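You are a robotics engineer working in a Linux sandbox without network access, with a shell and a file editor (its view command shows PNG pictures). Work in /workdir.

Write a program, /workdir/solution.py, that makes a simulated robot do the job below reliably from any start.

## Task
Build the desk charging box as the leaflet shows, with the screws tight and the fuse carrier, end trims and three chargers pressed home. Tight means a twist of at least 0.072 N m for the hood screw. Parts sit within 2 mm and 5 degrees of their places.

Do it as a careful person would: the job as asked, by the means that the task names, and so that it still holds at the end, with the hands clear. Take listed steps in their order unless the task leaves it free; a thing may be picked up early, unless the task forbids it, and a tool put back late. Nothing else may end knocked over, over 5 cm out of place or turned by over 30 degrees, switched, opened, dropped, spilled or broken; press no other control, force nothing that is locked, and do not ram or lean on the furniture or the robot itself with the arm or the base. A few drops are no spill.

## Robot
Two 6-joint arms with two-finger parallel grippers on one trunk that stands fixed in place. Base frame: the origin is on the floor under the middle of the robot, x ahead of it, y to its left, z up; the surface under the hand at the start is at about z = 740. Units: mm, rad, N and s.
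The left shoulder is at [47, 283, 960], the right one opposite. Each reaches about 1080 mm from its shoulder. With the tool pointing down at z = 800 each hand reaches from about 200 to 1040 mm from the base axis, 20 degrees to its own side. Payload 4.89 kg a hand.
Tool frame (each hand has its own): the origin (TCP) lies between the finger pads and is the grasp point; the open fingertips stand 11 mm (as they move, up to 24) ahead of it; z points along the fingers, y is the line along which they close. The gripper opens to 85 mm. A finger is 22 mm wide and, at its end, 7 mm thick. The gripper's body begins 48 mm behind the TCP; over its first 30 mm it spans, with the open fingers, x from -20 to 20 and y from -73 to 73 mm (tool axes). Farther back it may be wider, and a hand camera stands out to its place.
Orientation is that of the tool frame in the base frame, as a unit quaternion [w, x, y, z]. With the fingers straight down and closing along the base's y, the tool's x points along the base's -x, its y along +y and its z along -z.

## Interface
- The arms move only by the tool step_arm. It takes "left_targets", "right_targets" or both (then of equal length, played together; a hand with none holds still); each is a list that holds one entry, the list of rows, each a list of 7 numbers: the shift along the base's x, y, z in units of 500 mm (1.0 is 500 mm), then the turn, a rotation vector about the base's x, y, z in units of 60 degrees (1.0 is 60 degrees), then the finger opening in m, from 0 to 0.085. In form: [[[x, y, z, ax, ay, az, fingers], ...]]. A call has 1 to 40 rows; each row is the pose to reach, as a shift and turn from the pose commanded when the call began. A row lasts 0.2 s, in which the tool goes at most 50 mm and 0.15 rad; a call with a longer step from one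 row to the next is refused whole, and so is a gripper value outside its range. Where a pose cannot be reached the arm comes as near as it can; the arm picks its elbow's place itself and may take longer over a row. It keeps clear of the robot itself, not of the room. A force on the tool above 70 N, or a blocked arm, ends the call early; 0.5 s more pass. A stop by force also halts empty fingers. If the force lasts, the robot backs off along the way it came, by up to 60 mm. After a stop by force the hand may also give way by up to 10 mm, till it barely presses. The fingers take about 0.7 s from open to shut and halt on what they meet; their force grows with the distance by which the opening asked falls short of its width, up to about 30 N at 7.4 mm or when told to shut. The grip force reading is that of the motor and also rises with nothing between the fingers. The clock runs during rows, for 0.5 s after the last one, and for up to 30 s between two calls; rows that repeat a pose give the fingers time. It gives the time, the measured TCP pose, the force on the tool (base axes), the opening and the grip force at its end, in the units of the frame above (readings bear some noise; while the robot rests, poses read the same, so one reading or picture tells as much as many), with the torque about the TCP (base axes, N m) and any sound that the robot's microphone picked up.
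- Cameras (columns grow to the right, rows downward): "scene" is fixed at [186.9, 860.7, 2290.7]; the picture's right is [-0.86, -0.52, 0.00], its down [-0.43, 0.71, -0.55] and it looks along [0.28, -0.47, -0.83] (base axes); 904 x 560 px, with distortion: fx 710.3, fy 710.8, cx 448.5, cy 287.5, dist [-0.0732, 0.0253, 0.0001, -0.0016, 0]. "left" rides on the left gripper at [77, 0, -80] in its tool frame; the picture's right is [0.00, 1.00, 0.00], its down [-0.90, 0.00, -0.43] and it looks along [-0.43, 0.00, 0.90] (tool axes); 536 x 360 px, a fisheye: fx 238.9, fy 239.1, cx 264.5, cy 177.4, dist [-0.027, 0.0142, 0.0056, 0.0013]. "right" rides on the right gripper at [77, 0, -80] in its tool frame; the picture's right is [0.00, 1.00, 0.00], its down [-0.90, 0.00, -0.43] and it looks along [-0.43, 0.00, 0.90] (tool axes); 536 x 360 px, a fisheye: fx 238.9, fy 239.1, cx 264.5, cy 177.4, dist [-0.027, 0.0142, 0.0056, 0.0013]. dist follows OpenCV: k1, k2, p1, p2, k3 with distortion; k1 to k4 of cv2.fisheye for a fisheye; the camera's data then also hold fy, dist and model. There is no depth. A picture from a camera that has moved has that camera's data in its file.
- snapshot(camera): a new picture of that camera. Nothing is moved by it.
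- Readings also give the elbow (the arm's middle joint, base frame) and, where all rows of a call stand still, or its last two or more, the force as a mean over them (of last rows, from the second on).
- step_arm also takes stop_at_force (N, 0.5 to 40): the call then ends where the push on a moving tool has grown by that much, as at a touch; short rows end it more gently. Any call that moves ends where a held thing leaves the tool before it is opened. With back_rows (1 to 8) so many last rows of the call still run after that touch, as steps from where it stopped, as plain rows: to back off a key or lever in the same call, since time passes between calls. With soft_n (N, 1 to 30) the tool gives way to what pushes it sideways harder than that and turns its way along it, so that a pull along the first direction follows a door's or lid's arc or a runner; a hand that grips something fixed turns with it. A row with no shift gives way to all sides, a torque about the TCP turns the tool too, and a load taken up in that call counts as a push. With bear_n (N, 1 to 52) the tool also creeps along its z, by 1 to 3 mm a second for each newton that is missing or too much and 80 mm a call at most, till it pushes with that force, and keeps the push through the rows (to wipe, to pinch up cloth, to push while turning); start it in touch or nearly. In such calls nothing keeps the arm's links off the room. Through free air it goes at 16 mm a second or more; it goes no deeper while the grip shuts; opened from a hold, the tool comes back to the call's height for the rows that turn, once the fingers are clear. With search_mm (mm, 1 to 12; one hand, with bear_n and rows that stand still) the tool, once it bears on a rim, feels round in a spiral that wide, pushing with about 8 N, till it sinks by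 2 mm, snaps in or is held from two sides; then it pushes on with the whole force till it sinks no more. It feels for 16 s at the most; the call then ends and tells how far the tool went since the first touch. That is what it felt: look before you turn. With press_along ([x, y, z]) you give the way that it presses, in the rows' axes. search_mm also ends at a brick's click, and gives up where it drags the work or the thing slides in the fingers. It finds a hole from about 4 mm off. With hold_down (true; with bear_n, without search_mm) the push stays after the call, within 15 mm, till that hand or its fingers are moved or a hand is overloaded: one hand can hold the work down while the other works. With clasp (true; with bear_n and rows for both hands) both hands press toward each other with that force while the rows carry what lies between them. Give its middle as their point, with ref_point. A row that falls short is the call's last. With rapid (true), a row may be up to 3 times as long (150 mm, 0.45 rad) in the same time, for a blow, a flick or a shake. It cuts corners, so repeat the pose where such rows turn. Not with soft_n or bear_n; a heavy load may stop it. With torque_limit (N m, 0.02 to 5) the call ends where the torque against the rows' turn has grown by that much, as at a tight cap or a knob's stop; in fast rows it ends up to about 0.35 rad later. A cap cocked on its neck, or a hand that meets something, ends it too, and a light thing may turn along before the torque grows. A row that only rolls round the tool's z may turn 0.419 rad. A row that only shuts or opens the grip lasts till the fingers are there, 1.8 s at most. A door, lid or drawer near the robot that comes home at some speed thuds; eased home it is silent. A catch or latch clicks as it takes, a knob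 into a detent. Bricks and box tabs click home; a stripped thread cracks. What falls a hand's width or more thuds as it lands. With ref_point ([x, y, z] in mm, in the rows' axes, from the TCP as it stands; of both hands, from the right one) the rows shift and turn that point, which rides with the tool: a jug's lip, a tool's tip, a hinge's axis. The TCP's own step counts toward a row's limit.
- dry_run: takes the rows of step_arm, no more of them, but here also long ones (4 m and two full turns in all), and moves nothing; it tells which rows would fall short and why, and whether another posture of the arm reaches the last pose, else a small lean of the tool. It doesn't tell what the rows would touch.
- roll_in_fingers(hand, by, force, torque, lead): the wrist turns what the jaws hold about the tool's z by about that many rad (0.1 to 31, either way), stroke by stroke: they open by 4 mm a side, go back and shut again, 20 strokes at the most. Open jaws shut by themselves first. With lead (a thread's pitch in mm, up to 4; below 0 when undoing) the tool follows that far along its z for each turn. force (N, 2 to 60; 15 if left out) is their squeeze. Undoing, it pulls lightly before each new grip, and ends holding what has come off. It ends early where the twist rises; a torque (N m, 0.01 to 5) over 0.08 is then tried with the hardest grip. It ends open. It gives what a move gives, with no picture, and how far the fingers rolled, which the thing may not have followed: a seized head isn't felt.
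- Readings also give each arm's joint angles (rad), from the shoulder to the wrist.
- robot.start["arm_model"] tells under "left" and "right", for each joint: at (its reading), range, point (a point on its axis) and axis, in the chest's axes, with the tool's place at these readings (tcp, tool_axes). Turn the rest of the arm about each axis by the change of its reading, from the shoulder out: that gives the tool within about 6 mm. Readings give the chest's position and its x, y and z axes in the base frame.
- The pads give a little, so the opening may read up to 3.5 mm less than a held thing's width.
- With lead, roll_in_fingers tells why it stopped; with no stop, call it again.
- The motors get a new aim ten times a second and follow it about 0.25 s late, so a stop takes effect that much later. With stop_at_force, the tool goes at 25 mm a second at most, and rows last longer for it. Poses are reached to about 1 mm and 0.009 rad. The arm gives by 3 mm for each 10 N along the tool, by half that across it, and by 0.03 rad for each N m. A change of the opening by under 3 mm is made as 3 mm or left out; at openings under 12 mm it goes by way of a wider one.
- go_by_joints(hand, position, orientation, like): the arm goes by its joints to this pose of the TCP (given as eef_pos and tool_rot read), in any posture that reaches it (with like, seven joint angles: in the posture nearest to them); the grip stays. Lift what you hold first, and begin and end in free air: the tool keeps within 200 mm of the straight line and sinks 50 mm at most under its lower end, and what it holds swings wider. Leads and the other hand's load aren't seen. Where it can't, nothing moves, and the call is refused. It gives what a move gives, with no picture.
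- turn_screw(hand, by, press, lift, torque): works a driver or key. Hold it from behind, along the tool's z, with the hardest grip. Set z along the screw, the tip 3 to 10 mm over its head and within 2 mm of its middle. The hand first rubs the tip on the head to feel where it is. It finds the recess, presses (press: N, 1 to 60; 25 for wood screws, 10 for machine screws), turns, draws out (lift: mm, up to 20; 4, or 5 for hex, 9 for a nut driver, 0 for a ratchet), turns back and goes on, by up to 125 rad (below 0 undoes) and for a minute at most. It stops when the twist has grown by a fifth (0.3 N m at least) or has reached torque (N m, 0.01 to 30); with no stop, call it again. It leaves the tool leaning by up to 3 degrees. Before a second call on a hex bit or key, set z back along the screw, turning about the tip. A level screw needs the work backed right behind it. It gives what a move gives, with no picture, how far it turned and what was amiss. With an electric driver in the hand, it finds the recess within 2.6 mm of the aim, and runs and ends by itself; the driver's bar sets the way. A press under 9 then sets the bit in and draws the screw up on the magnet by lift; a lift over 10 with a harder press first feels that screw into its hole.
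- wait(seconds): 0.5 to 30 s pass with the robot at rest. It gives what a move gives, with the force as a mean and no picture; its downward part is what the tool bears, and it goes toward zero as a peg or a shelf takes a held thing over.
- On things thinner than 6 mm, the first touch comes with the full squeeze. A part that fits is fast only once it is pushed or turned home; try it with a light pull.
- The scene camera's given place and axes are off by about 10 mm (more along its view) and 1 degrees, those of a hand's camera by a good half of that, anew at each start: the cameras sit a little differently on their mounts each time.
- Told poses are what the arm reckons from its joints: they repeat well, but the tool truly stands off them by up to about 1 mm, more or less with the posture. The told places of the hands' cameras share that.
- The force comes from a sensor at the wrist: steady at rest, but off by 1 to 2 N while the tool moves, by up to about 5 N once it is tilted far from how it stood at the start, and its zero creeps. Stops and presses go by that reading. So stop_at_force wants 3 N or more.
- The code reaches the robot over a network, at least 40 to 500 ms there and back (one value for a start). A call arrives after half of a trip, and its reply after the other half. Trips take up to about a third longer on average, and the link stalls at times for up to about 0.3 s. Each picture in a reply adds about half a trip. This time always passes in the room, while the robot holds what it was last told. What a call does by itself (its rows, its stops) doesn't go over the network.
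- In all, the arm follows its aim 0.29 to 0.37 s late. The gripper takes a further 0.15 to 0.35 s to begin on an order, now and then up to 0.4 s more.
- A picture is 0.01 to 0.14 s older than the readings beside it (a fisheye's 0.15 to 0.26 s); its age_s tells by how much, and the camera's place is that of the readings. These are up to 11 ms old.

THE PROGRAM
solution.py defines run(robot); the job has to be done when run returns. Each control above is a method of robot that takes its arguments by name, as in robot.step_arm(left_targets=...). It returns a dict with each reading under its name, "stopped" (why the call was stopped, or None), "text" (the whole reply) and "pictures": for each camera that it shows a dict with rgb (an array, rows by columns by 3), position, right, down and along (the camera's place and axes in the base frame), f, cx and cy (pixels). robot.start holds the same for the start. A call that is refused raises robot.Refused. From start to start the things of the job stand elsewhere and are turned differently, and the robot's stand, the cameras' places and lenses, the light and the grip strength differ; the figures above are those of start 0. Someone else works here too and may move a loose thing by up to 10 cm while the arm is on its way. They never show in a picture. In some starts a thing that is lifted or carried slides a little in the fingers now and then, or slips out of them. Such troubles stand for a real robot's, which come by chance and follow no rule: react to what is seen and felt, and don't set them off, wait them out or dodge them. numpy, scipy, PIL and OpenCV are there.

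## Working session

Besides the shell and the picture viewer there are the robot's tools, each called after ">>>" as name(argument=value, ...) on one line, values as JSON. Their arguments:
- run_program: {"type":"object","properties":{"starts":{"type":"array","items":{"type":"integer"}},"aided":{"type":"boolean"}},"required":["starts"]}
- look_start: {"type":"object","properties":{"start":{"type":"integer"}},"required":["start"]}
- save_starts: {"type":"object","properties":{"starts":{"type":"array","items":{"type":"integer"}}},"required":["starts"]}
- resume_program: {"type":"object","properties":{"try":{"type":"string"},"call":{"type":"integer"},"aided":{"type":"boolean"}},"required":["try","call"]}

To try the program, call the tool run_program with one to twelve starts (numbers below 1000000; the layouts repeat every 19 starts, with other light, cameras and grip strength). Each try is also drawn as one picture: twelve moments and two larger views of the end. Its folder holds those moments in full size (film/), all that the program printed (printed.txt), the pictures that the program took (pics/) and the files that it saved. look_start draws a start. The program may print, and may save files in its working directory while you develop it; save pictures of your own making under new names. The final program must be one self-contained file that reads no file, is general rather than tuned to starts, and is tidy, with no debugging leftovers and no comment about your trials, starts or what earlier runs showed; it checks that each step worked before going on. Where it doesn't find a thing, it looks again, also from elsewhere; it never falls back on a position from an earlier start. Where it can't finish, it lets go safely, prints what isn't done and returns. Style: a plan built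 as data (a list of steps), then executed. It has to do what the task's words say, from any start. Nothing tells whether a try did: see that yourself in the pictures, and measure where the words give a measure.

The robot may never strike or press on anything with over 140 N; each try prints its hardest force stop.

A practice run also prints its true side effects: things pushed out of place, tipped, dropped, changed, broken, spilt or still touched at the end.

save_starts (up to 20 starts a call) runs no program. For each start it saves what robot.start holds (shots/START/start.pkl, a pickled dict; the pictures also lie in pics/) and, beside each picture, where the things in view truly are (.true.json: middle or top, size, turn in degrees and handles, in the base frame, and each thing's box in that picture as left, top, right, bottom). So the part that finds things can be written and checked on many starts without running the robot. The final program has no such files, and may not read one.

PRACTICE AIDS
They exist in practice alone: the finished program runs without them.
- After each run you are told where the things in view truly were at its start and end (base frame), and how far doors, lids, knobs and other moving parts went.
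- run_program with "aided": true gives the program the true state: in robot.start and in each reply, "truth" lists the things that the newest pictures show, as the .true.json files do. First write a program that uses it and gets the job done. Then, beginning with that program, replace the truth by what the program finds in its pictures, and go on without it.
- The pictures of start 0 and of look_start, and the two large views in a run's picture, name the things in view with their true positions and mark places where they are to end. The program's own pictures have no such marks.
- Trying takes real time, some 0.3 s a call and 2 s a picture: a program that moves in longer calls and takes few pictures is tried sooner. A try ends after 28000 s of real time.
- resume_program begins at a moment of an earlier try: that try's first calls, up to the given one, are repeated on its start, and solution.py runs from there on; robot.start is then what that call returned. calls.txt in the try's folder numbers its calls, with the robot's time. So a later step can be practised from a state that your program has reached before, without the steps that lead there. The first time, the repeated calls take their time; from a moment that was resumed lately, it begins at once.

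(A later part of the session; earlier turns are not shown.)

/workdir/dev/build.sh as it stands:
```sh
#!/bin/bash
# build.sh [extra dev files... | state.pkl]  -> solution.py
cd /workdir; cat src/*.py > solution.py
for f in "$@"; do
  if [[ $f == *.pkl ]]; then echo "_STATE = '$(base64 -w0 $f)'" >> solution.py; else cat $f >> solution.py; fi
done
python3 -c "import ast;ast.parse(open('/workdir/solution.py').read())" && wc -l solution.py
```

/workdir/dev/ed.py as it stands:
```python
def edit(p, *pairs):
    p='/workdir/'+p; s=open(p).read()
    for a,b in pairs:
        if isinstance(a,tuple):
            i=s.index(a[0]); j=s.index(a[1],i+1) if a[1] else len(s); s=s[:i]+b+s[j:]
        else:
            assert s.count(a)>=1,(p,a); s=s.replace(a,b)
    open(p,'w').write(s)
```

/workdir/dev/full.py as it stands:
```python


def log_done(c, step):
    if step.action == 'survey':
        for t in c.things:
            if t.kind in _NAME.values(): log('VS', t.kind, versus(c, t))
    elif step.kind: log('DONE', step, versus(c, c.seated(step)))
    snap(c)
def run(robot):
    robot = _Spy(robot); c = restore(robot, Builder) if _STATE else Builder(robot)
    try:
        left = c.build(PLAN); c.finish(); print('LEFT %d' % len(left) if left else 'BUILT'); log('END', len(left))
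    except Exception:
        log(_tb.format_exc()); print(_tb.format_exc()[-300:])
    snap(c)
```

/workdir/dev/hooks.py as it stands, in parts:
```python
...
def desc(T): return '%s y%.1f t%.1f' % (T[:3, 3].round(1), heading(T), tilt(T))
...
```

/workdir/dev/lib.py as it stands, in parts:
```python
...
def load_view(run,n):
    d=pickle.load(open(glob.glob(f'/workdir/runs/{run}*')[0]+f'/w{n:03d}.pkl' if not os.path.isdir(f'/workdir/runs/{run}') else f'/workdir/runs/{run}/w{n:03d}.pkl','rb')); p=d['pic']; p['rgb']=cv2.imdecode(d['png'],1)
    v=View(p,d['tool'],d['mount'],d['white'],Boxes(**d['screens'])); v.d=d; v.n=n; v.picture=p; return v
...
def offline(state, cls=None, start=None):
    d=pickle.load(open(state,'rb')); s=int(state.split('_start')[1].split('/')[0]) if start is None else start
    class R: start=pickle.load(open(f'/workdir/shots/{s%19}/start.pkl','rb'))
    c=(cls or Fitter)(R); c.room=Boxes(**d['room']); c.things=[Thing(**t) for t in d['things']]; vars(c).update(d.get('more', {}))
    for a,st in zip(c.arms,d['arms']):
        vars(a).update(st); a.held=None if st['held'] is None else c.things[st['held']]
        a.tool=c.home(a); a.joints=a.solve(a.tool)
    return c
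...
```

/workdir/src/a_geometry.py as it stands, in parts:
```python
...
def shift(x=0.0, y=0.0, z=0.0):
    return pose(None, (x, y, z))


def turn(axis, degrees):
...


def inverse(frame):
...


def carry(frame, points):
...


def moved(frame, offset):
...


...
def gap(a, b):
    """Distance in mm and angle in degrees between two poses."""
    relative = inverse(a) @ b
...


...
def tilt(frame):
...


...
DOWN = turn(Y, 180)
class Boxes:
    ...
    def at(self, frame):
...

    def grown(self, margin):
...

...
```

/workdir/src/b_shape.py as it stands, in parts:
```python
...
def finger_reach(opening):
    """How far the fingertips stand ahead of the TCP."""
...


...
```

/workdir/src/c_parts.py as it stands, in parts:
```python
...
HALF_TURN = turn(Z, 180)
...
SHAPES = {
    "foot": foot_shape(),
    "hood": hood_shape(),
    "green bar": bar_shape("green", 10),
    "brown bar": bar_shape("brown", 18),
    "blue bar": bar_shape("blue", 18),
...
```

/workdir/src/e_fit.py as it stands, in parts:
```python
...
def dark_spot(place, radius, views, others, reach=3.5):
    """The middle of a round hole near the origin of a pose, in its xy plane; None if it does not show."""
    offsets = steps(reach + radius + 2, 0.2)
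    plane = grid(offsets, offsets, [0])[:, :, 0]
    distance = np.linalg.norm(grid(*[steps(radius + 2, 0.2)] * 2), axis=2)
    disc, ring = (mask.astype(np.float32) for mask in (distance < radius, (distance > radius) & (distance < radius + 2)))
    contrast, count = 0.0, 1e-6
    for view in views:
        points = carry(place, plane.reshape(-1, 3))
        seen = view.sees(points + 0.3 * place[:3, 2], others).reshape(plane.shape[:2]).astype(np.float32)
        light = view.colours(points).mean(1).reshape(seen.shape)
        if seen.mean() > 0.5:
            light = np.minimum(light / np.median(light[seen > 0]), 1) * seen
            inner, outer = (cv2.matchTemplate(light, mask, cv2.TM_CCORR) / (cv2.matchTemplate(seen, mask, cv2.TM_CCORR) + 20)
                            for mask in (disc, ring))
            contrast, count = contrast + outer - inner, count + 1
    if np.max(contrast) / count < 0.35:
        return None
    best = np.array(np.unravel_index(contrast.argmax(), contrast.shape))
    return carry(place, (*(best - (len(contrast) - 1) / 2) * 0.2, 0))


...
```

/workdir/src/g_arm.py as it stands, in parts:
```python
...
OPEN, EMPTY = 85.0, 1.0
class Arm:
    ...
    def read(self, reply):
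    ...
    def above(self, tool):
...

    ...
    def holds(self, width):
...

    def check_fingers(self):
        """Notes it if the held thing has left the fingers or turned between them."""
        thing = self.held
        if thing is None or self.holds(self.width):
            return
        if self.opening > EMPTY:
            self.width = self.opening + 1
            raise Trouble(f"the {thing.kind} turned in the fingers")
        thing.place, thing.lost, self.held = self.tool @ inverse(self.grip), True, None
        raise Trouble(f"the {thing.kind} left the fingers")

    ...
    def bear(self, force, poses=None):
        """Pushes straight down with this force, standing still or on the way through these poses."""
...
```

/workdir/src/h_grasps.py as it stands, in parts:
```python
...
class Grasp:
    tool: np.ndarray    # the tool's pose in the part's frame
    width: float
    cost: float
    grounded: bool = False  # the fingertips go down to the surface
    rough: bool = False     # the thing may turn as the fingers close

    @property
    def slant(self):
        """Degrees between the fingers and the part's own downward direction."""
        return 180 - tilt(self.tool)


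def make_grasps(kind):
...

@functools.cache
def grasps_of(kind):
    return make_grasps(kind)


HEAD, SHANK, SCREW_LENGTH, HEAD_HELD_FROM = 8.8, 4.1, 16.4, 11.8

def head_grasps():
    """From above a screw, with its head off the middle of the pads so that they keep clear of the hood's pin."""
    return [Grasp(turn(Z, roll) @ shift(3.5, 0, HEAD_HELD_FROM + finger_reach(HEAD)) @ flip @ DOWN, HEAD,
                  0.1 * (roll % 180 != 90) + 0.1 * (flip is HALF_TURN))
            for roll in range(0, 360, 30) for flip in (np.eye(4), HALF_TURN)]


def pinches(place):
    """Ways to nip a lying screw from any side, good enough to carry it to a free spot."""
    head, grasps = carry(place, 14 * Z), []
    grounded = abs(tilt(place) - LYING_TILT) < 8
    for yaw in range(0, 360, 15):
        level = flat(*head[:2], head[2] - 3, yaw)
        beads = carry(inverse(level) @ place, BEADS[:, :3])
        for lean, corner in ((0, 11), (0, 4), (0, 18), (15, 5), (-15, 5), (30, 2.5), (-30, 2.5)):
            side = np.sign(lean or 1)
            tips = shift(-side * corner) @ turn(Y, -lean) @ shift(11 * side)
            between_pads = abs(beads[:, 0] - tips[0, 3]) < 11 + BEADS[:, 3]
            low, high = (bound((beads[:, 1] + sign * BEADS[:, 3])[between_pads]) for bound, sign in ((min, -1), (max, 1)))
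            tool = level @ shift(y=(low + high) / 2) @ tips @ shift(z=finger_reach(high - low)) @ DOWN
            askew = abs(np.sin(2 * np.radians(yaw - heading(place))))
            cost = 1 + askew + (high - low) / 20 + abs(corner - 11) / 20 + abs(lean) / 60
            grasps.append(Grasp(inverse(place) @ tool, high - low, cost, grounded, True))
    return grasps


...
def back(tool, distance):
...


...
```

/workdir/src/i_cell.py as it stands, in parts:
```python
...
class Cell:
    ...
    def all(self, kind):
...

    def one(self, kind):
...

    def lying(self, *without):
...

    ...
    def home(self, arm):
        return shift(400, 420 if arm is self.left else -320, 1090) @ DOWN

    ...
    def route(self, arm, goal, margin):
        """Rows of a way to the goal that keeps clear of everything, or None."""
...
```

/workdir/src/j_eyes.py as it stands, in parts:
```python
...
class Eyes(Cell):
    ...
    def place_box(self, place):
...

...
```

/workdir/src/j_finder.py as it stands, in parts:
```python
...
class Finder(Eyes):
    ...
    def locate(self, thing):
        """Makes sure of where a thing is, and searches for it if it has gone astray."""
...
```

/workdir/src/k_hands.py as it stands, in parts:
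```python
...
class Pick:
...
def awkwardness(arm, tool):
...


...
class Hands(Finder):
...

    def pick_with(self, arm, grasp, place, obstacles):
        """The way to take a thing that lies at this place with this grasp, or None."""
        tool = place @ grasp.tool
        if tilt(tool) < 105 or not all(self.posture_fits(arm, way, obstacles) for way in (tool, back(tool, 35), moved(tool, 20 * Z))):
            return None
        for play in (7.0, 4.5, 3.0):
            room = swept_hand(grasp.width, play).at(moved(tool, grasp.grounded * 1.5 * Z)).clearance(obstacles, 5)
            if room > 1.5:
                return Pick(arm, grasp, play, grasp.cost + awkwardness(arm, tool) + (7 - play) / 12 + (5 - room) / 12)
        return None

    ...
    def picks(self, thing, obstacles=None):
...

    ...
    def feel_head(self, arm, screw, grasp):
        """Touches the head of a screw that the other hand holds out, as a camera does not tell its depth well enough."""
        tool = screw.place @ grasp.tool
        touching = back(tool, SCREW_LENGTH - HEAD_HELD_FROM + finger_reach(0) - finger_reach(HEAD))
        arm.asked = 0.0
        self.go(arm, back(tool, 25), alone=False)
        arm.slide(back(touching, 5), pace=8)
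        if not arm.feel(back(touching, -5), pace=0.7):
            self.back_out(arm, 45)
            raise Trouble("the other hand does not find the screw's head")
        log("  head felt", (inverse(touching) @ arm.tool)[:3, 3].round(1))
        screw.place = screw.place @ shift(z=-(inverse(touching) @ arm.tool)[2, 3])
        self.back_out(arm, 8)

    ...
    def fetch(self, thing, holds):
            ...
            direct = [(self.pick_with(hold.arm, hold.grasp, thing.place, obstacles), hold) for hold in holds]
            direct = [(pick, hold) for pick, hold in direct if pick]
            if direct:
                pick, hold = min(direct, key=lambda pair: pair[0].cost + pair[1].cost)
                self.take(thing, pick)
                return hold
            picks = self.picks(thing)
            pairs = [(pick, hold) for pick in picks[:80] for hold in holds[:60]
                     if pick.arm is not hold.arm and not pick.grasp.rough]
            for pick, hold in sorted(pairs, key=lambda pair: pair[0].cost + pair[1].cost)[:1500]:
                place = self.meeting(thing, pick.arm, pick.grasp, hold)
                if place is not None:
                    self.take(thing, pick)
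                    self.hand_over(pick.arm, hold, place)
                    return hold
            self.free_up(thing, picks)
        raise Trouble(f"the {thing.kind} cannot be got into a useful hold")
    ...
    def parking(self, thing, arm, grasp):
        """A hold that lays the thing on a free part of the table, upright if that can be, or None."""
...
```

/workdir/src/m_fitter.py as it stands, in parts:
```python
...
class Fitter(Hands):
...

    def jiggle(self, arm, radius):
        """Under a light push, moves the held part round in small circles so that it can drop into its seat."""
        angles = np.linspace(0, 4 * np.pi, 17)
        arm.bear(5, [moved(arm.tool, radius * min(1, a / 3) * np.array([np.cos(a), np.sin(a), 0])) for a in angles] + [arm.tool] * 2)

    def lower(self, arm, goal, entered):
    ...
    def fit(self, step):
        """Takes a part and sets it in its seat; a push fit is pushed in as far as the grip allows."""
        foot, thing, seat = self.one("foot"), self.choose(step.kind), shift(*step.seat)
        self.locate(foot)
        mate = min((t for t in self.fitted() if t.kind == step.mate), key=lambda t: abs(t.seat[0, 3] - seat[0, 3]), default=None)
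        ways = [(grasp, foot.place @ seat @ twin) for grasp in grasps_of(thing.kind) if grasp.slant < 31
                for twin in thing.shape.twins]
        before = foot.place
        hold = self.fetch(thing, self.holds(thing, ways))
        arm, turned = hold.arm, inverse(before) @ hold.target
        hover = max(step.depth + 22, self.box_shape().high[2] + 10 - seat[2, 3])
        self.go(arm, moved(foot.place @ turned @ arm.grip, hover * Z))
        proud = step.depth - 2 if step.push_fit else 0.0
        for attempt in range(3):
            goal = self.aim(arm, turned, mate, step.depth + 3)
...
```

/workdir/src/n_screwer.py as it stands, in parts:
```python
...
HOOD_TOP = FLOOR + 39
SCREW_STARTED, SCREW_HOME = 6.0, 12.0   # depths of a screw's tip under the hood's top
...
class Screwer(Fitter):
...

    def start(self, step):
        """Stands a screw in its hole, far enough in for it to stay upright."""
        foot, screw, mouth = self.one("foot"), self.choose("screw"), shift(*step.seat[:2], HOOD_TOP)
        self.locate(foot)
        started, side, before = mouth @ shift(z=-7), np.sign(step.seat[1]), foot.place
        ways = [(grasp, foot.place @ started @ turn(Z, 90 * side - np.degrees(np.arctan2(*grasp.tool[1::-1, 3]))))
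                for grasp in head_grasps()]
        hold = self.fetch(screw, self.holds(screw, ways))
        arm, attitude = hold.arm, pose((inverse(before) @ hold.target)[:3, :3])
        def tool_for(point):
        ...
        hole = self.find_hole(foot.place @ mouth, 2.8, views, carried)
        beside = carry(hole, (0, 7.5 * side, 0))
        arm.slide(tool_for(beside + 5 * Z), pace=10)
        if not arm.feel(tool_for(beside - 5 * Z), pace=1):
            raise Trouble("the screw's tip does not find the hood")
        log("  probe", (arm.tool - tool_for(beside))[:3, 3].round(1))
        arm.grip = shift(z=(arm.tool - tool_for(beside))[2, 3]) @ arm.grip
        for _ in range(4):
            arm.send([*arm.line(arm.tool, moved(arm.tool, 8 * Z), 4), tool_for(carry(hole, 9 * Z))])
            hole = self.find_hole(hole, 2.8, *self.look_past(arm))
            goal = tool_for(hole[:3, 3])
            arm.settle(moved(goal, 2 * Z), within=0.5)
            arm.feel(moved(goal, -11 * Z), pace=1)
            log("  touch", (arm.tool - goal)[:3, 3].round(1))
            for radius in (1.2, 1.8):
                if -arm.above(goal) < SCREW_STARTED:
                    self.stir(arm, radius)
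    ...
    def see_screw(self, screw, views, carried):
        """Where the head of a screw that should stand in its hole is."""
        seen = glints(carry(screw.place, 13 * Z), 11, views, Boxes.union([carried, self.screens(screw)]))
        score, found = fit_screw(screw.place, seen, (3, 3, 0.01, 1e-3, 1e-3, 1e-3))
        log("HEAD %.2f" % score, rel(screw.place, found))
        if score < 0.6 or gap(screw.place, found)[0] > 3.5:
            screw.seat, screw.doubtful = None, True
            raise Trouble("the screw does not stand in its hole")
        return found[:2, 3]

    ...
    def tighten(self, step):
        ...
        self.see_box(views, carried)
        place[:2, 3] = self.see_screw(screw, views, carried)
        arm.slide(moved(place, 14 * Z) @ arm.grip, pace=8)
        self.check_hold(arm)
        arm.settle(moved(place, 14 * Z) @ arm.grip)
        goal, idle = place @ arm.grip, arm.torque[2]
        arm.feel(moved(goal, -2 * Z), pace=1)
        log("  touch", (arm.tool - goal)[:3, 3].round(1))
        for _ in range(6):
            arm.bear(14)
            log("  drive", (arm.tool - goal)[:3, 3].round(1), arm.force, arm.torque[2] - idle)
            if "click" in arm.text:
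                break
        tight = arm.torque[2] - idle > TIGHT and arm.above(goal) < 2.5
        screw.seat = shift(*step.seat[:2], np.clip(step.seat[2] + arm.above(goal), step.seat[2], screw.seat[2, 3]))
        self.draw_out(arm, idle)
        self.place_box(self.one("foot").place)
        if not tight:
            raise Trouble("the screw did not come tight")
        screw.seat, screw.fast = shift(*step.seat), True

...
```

View /workdir/pics/a.png

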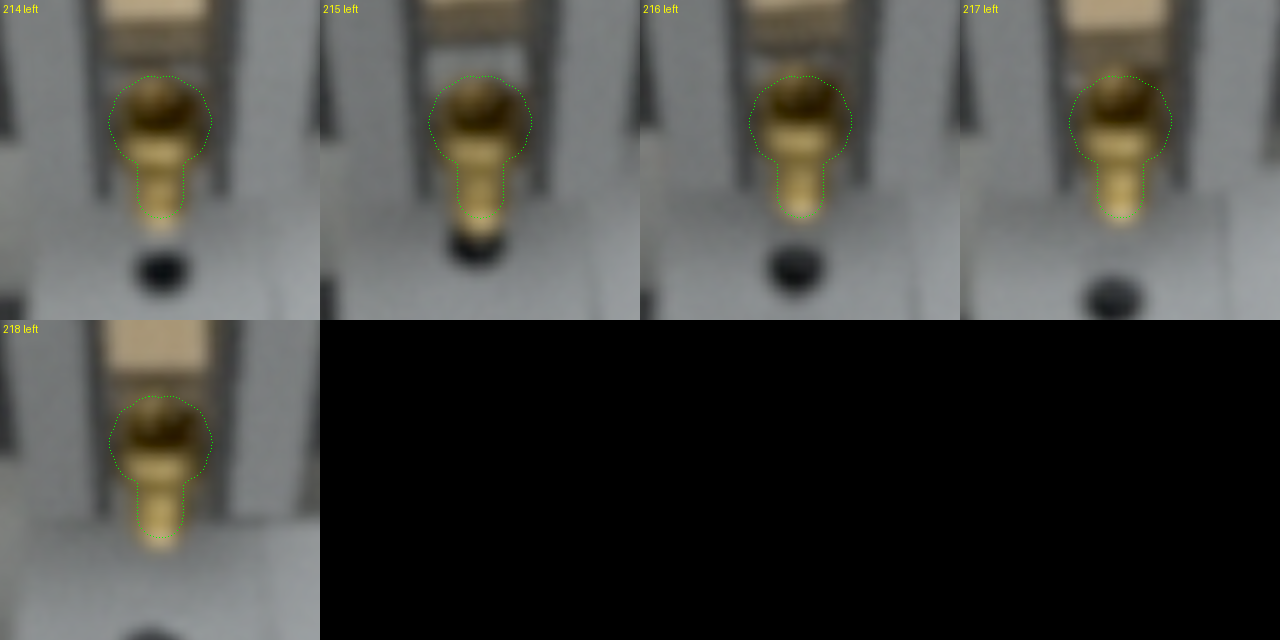

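```bash
cd /workdir && cat > /tmp/e.py <<'EOF'
exec(open('/workdir/dev/ed.py').read())
edit('src/e_fit.py',
 ('''            light = np.minimum(light / np.median(light[seen > 0]), 1) * seen
            inner, outer = (cv2.matchTemplate(light, mask, cv2.TM_CCORR) / (cv2.matchTemplate(seen, mask, cv2.TM_CCORR) + 20)
                            for mask in (disc, ring))
            contrast, count = contrast + outer - inner, count + 1
''', '''            dark = np.maximum(1 - light / np.median(light[seen > 0]), 0) * seen
            inner, outer = (cv2.matchTemplate(dark, mask, cv2.TM_CCORR) / (cv2.matchTemplate(seen, mask, cv2.TM_CCORR) + 60)
                            for mask in (disc, ring))
            contrast, count = contrast + inner - outer, count + 1
'''), ('if np.max(contrast) / count < 0.35:', 'if np.max(contrast) / count < 0.3:'))
edit('src/g_arm.py',
 ('''        if thing is None or self.holds(self.width):
            return
        if self.opening > EMPTY:
''', '''        gone = self.opening < EMPTY or "left the tool" in self.text
        if thing is None or self.holds(self.width):
            return
        if not gone:
'''),
 ('''        thing = self.held
        gone = self.opening < EMPTY or "left the tool" in self.text
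''', '''        thing, gone = self.held, self.opening < EMPTY or "left the tool" in self.text
'''))
edit('src/i_cell.py', ('420 if arm is self.left else -320, 1090)', '420 if arm is self.left else -320, 1220)'))
edit('src/h_grasps.py',
 (('def head_grasps():', 'def pinches'), '''def head_grasps():
    """From above a screw, with its head off the middle of the pads so that they keep clear of the hood's pin."""
    return [Grasp(turn(Z, roll) @ shift(3.5, 0, HEAD_HELD_FROM + 0.8 * on_board + finger_reach(HEAD)) @ flip @ DOWN, HEAD,
                  0.1 * (roll % 180 != 90) + 0.1 * (flip is HALF_TURN) + on_board, on_board)
            for on_board in (False, True) for roll in range(0, 360, 30) for flip in (np.eye(4), HALF_TURN)]


'''),
 ('''@functools.cache
def grasps_of(kind):
    return make_grasps(kind)
''', '''def rib_grasps():
    """By the rib between two windows, for a hood that lies too far off to be taken by its sides."""
    return [Grasp(shift(-1, 0, 37.5) @ turn(X, lean) @ shift(z=finger_reach(10) - 13) @ turn(Z, yaw) @ DOWN, 10.0, 3 + abs(lean) / 30)
            for lean in steps(30, 10) for yaw in (90, -90)]


@functools.cache
def grasps_of(kind):
    return make_grasps(kind) + rib_grasps() * (kind == "hood")
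'''),
 ('''    grounded: bool = False  # the fingertips go down to the surface''', '''    grounded: bool = False  # the fingertips go down until they rest on something'''))
edit('src/k_hands.py',
 ('''                return Pick(arm, grasp, play, grasp.cost + awkwardness(arm, tool) + (7 - play) / 12 + (5 - room) / 12)
''', '''                tightness = (7 - play) / 12 + (5 - room) / 12
                return Pick(arm, grasp, play, grasp.cost + awkwardness(arm, tool) + tightness + self.whim(arm))
'''),
 ('''    def pick_with(self''', '''    def whim(self, arm):
        """An extra cost that makes a step which keeps failing try the other hand and other grasps."""
        return (self.troubles > 1) * (1.5 * (arm is self.arms[self.troubles % 2]) + 0.3 * self.rng.random())

    def pick_with(self'''),
 ('back(touching, -5), pace=0.7)', 'back(touching, -8), pace=0.7)'),
 ('''if pick.arm is not hold.arm and not pick.grasp.rough]''', '''if pick.arm is not hold.arm and not pick.grasp.rough and not hold.grasp.grounded]'''))
edit('src/m_fitter.py',
 ('''    def jiggle(self, arm, radius):
        """Under a light push, moves the held part round in small circles so that it can drop into its seat."""
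        angles = np.linspace(0, 4 * np.pi, 17)
        arm.bear(5, [moved(arm.tool, radius * min(1, a / 3) * np.array([np.cos(a), np.sin(a), 0])) for a in angles] + [arm.tool] * 2)
''', '''    def jiggle(self, arm, radius, force=5):
        """Under a light push, moves the held thing round in small circles so that it can drop into its seat."""
        ring = [radius * min(1, a / 3) * np.array([np.cos(a), np.sin(a), 0]) for a in np.linspace(0, 4 * np.pi, 17)]
        arm.bear(force, [moved(arm.tool, offset) for offset in ring] + [arm.tool] * 2)
'''))
edit('src/n_screwer.py',
 ('''        self.locate(foot)
        started, side, before''', '''        self.locate(foot)
        if self.stands_in(screw, mouth):
            return
        started, side, before'''),
 ('''    def start(self, step):''', '''    def stands_in(self, screw, mouth):
        """Notes it if a screw that was thought to be loose stands in this hole."""
        tip = carry(inverse(self.one("foot").place @ mouth), screw.place[:3, 3])
        if screw in self.lying() and tilt(screw.place) < 15 and np.hypot(*tip[:2]) < 5 and tip[2] < 1 - SCREW_STARTED:
            screw.seat = mouth @ shift(z=max(tip[2], -SCREW_HOME))
            self.place_box(self.one("foot").place)
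        return screw.seat is not None

    def start(self, step):'''),
 ('tool_for(carry(hole, 9 * Z))])', 'tool_for(carry(hole, 13 * Z))])'),
 ('score < 0.6 or gap(screw.place, found)[0] > 3.5', 'score < 0.55 or gap(screw.place, found)[0] > 5'),
 ('''        for _ in range(6):
            arm.bear(14)
''', '''        first = arm.tool
        for radius in (0, 0, 0, 1.5, 2.5, 3.5):
            self.jiggle(arm, radius, 14) if radius else arm.bear(14)
'''),
 ('''        screw.seat = shift(*step.seat[:2], np.clip(step.seat[2] + arm.above(goal), step.seat[2], screw.seat[2, 3]))
''', '''        screw.seat = shift(*step.seat[:2], max(screw.seat[2, 3] + arm.above(first), step.seat[2]))
'''))
EOF
python3 /tmp/e.py && dev/build.sh dev/hooks.py dev/full.py && cat > /tmp/t.py <<'EOF'
exec(open('/workdir/dev/lib.py').read())
log=lambda *a:None
c=offline(sorted(glob.glob('/workdir/runs/033_start13/state_*.pkl'))[-1],Builder)
t=[t for t in c.all('screw') if t.seat is None][0]
print([(p.arm.name,round(p.cost,2),p.grasp.grounded,p.play) for p in c.picks(t)[:4]])
c=offline(sorted(glob.glob('/workdir/runs/033_start10/state_*.pkl'))[-1],Builder)
t=c.one('hood'); P=c.picks(t)
print([(p.arm.name,round(p.cost,2),round(p.grasp.slant),p.play, bool(c.route(p.arm,back(t.place@p.grasp.tool,35),7))) for p in P[:6]])
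t0=time.time()
for p in P[:2]:
    h=c.parking(t,p.arm,p.grasp); print(h and desc(h.target), time.time()-t0)
# hole finder on the old pictures
for n in (214,215,216):
    v=load_view('033_start1',n); f=[p for k,p in v.d['things'] if k=='foot'][0]
    car=SHAPES['screw'].boxes.at(v.d['held'][0][1]).grown(.5)
    m=f@shift(-160,15,HOOD_TOP); s=dark_spot(m,2.8,[v],car); print(n, None if s is None else (s-m[:3,3]).round(1))
EOF
python3 /tmp/t.py
```

```text
2846 solution.py
[('right', np.float64(1.39), True, 7.0), ('right', np.float64(1.41), True, 7.0), ('right', np.float64(1.42), True, 7.0), ('right', np.float64(1.44), True, 7.0)]
[('left', np.float64(3.9), 20, 7.0, True), ('left', np.float64(4.33), 20, 7.0, True), ('left', np.float64(4.34), 30, 7.0, True), ('left', np.float64(4.78), 30, 7.0, True)]
p [536.6 491.6 740. ] yaw -90.0 tilt 0.0 0.023067235946655273
p [536.6 491.6 740. ] yaw 90.0 tilt 0.0 0.0454103946685791
214 [-0.  -0.8  0. ]
215 [-0.2 -0.4  0. ]
216 [ 0.2 -0.6  0. ]
```

```bash
cd /workdir && cat > /tmp/e.py <<'EOF'
exec(open('/workdir/dev/ed.py').read())
edit('src/g_arm.py', ('''        if thing is None or self.holds(self.width):
            return
        if not gone:''','''        if thing is None or (self.holds(self.width) and not gone):
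            return
        if not gone:'''))
EOF
python3 /tmp/e.py && dev/build.sh dev/hooks.py dev/full.py
```

```text
2846 solution.py
```

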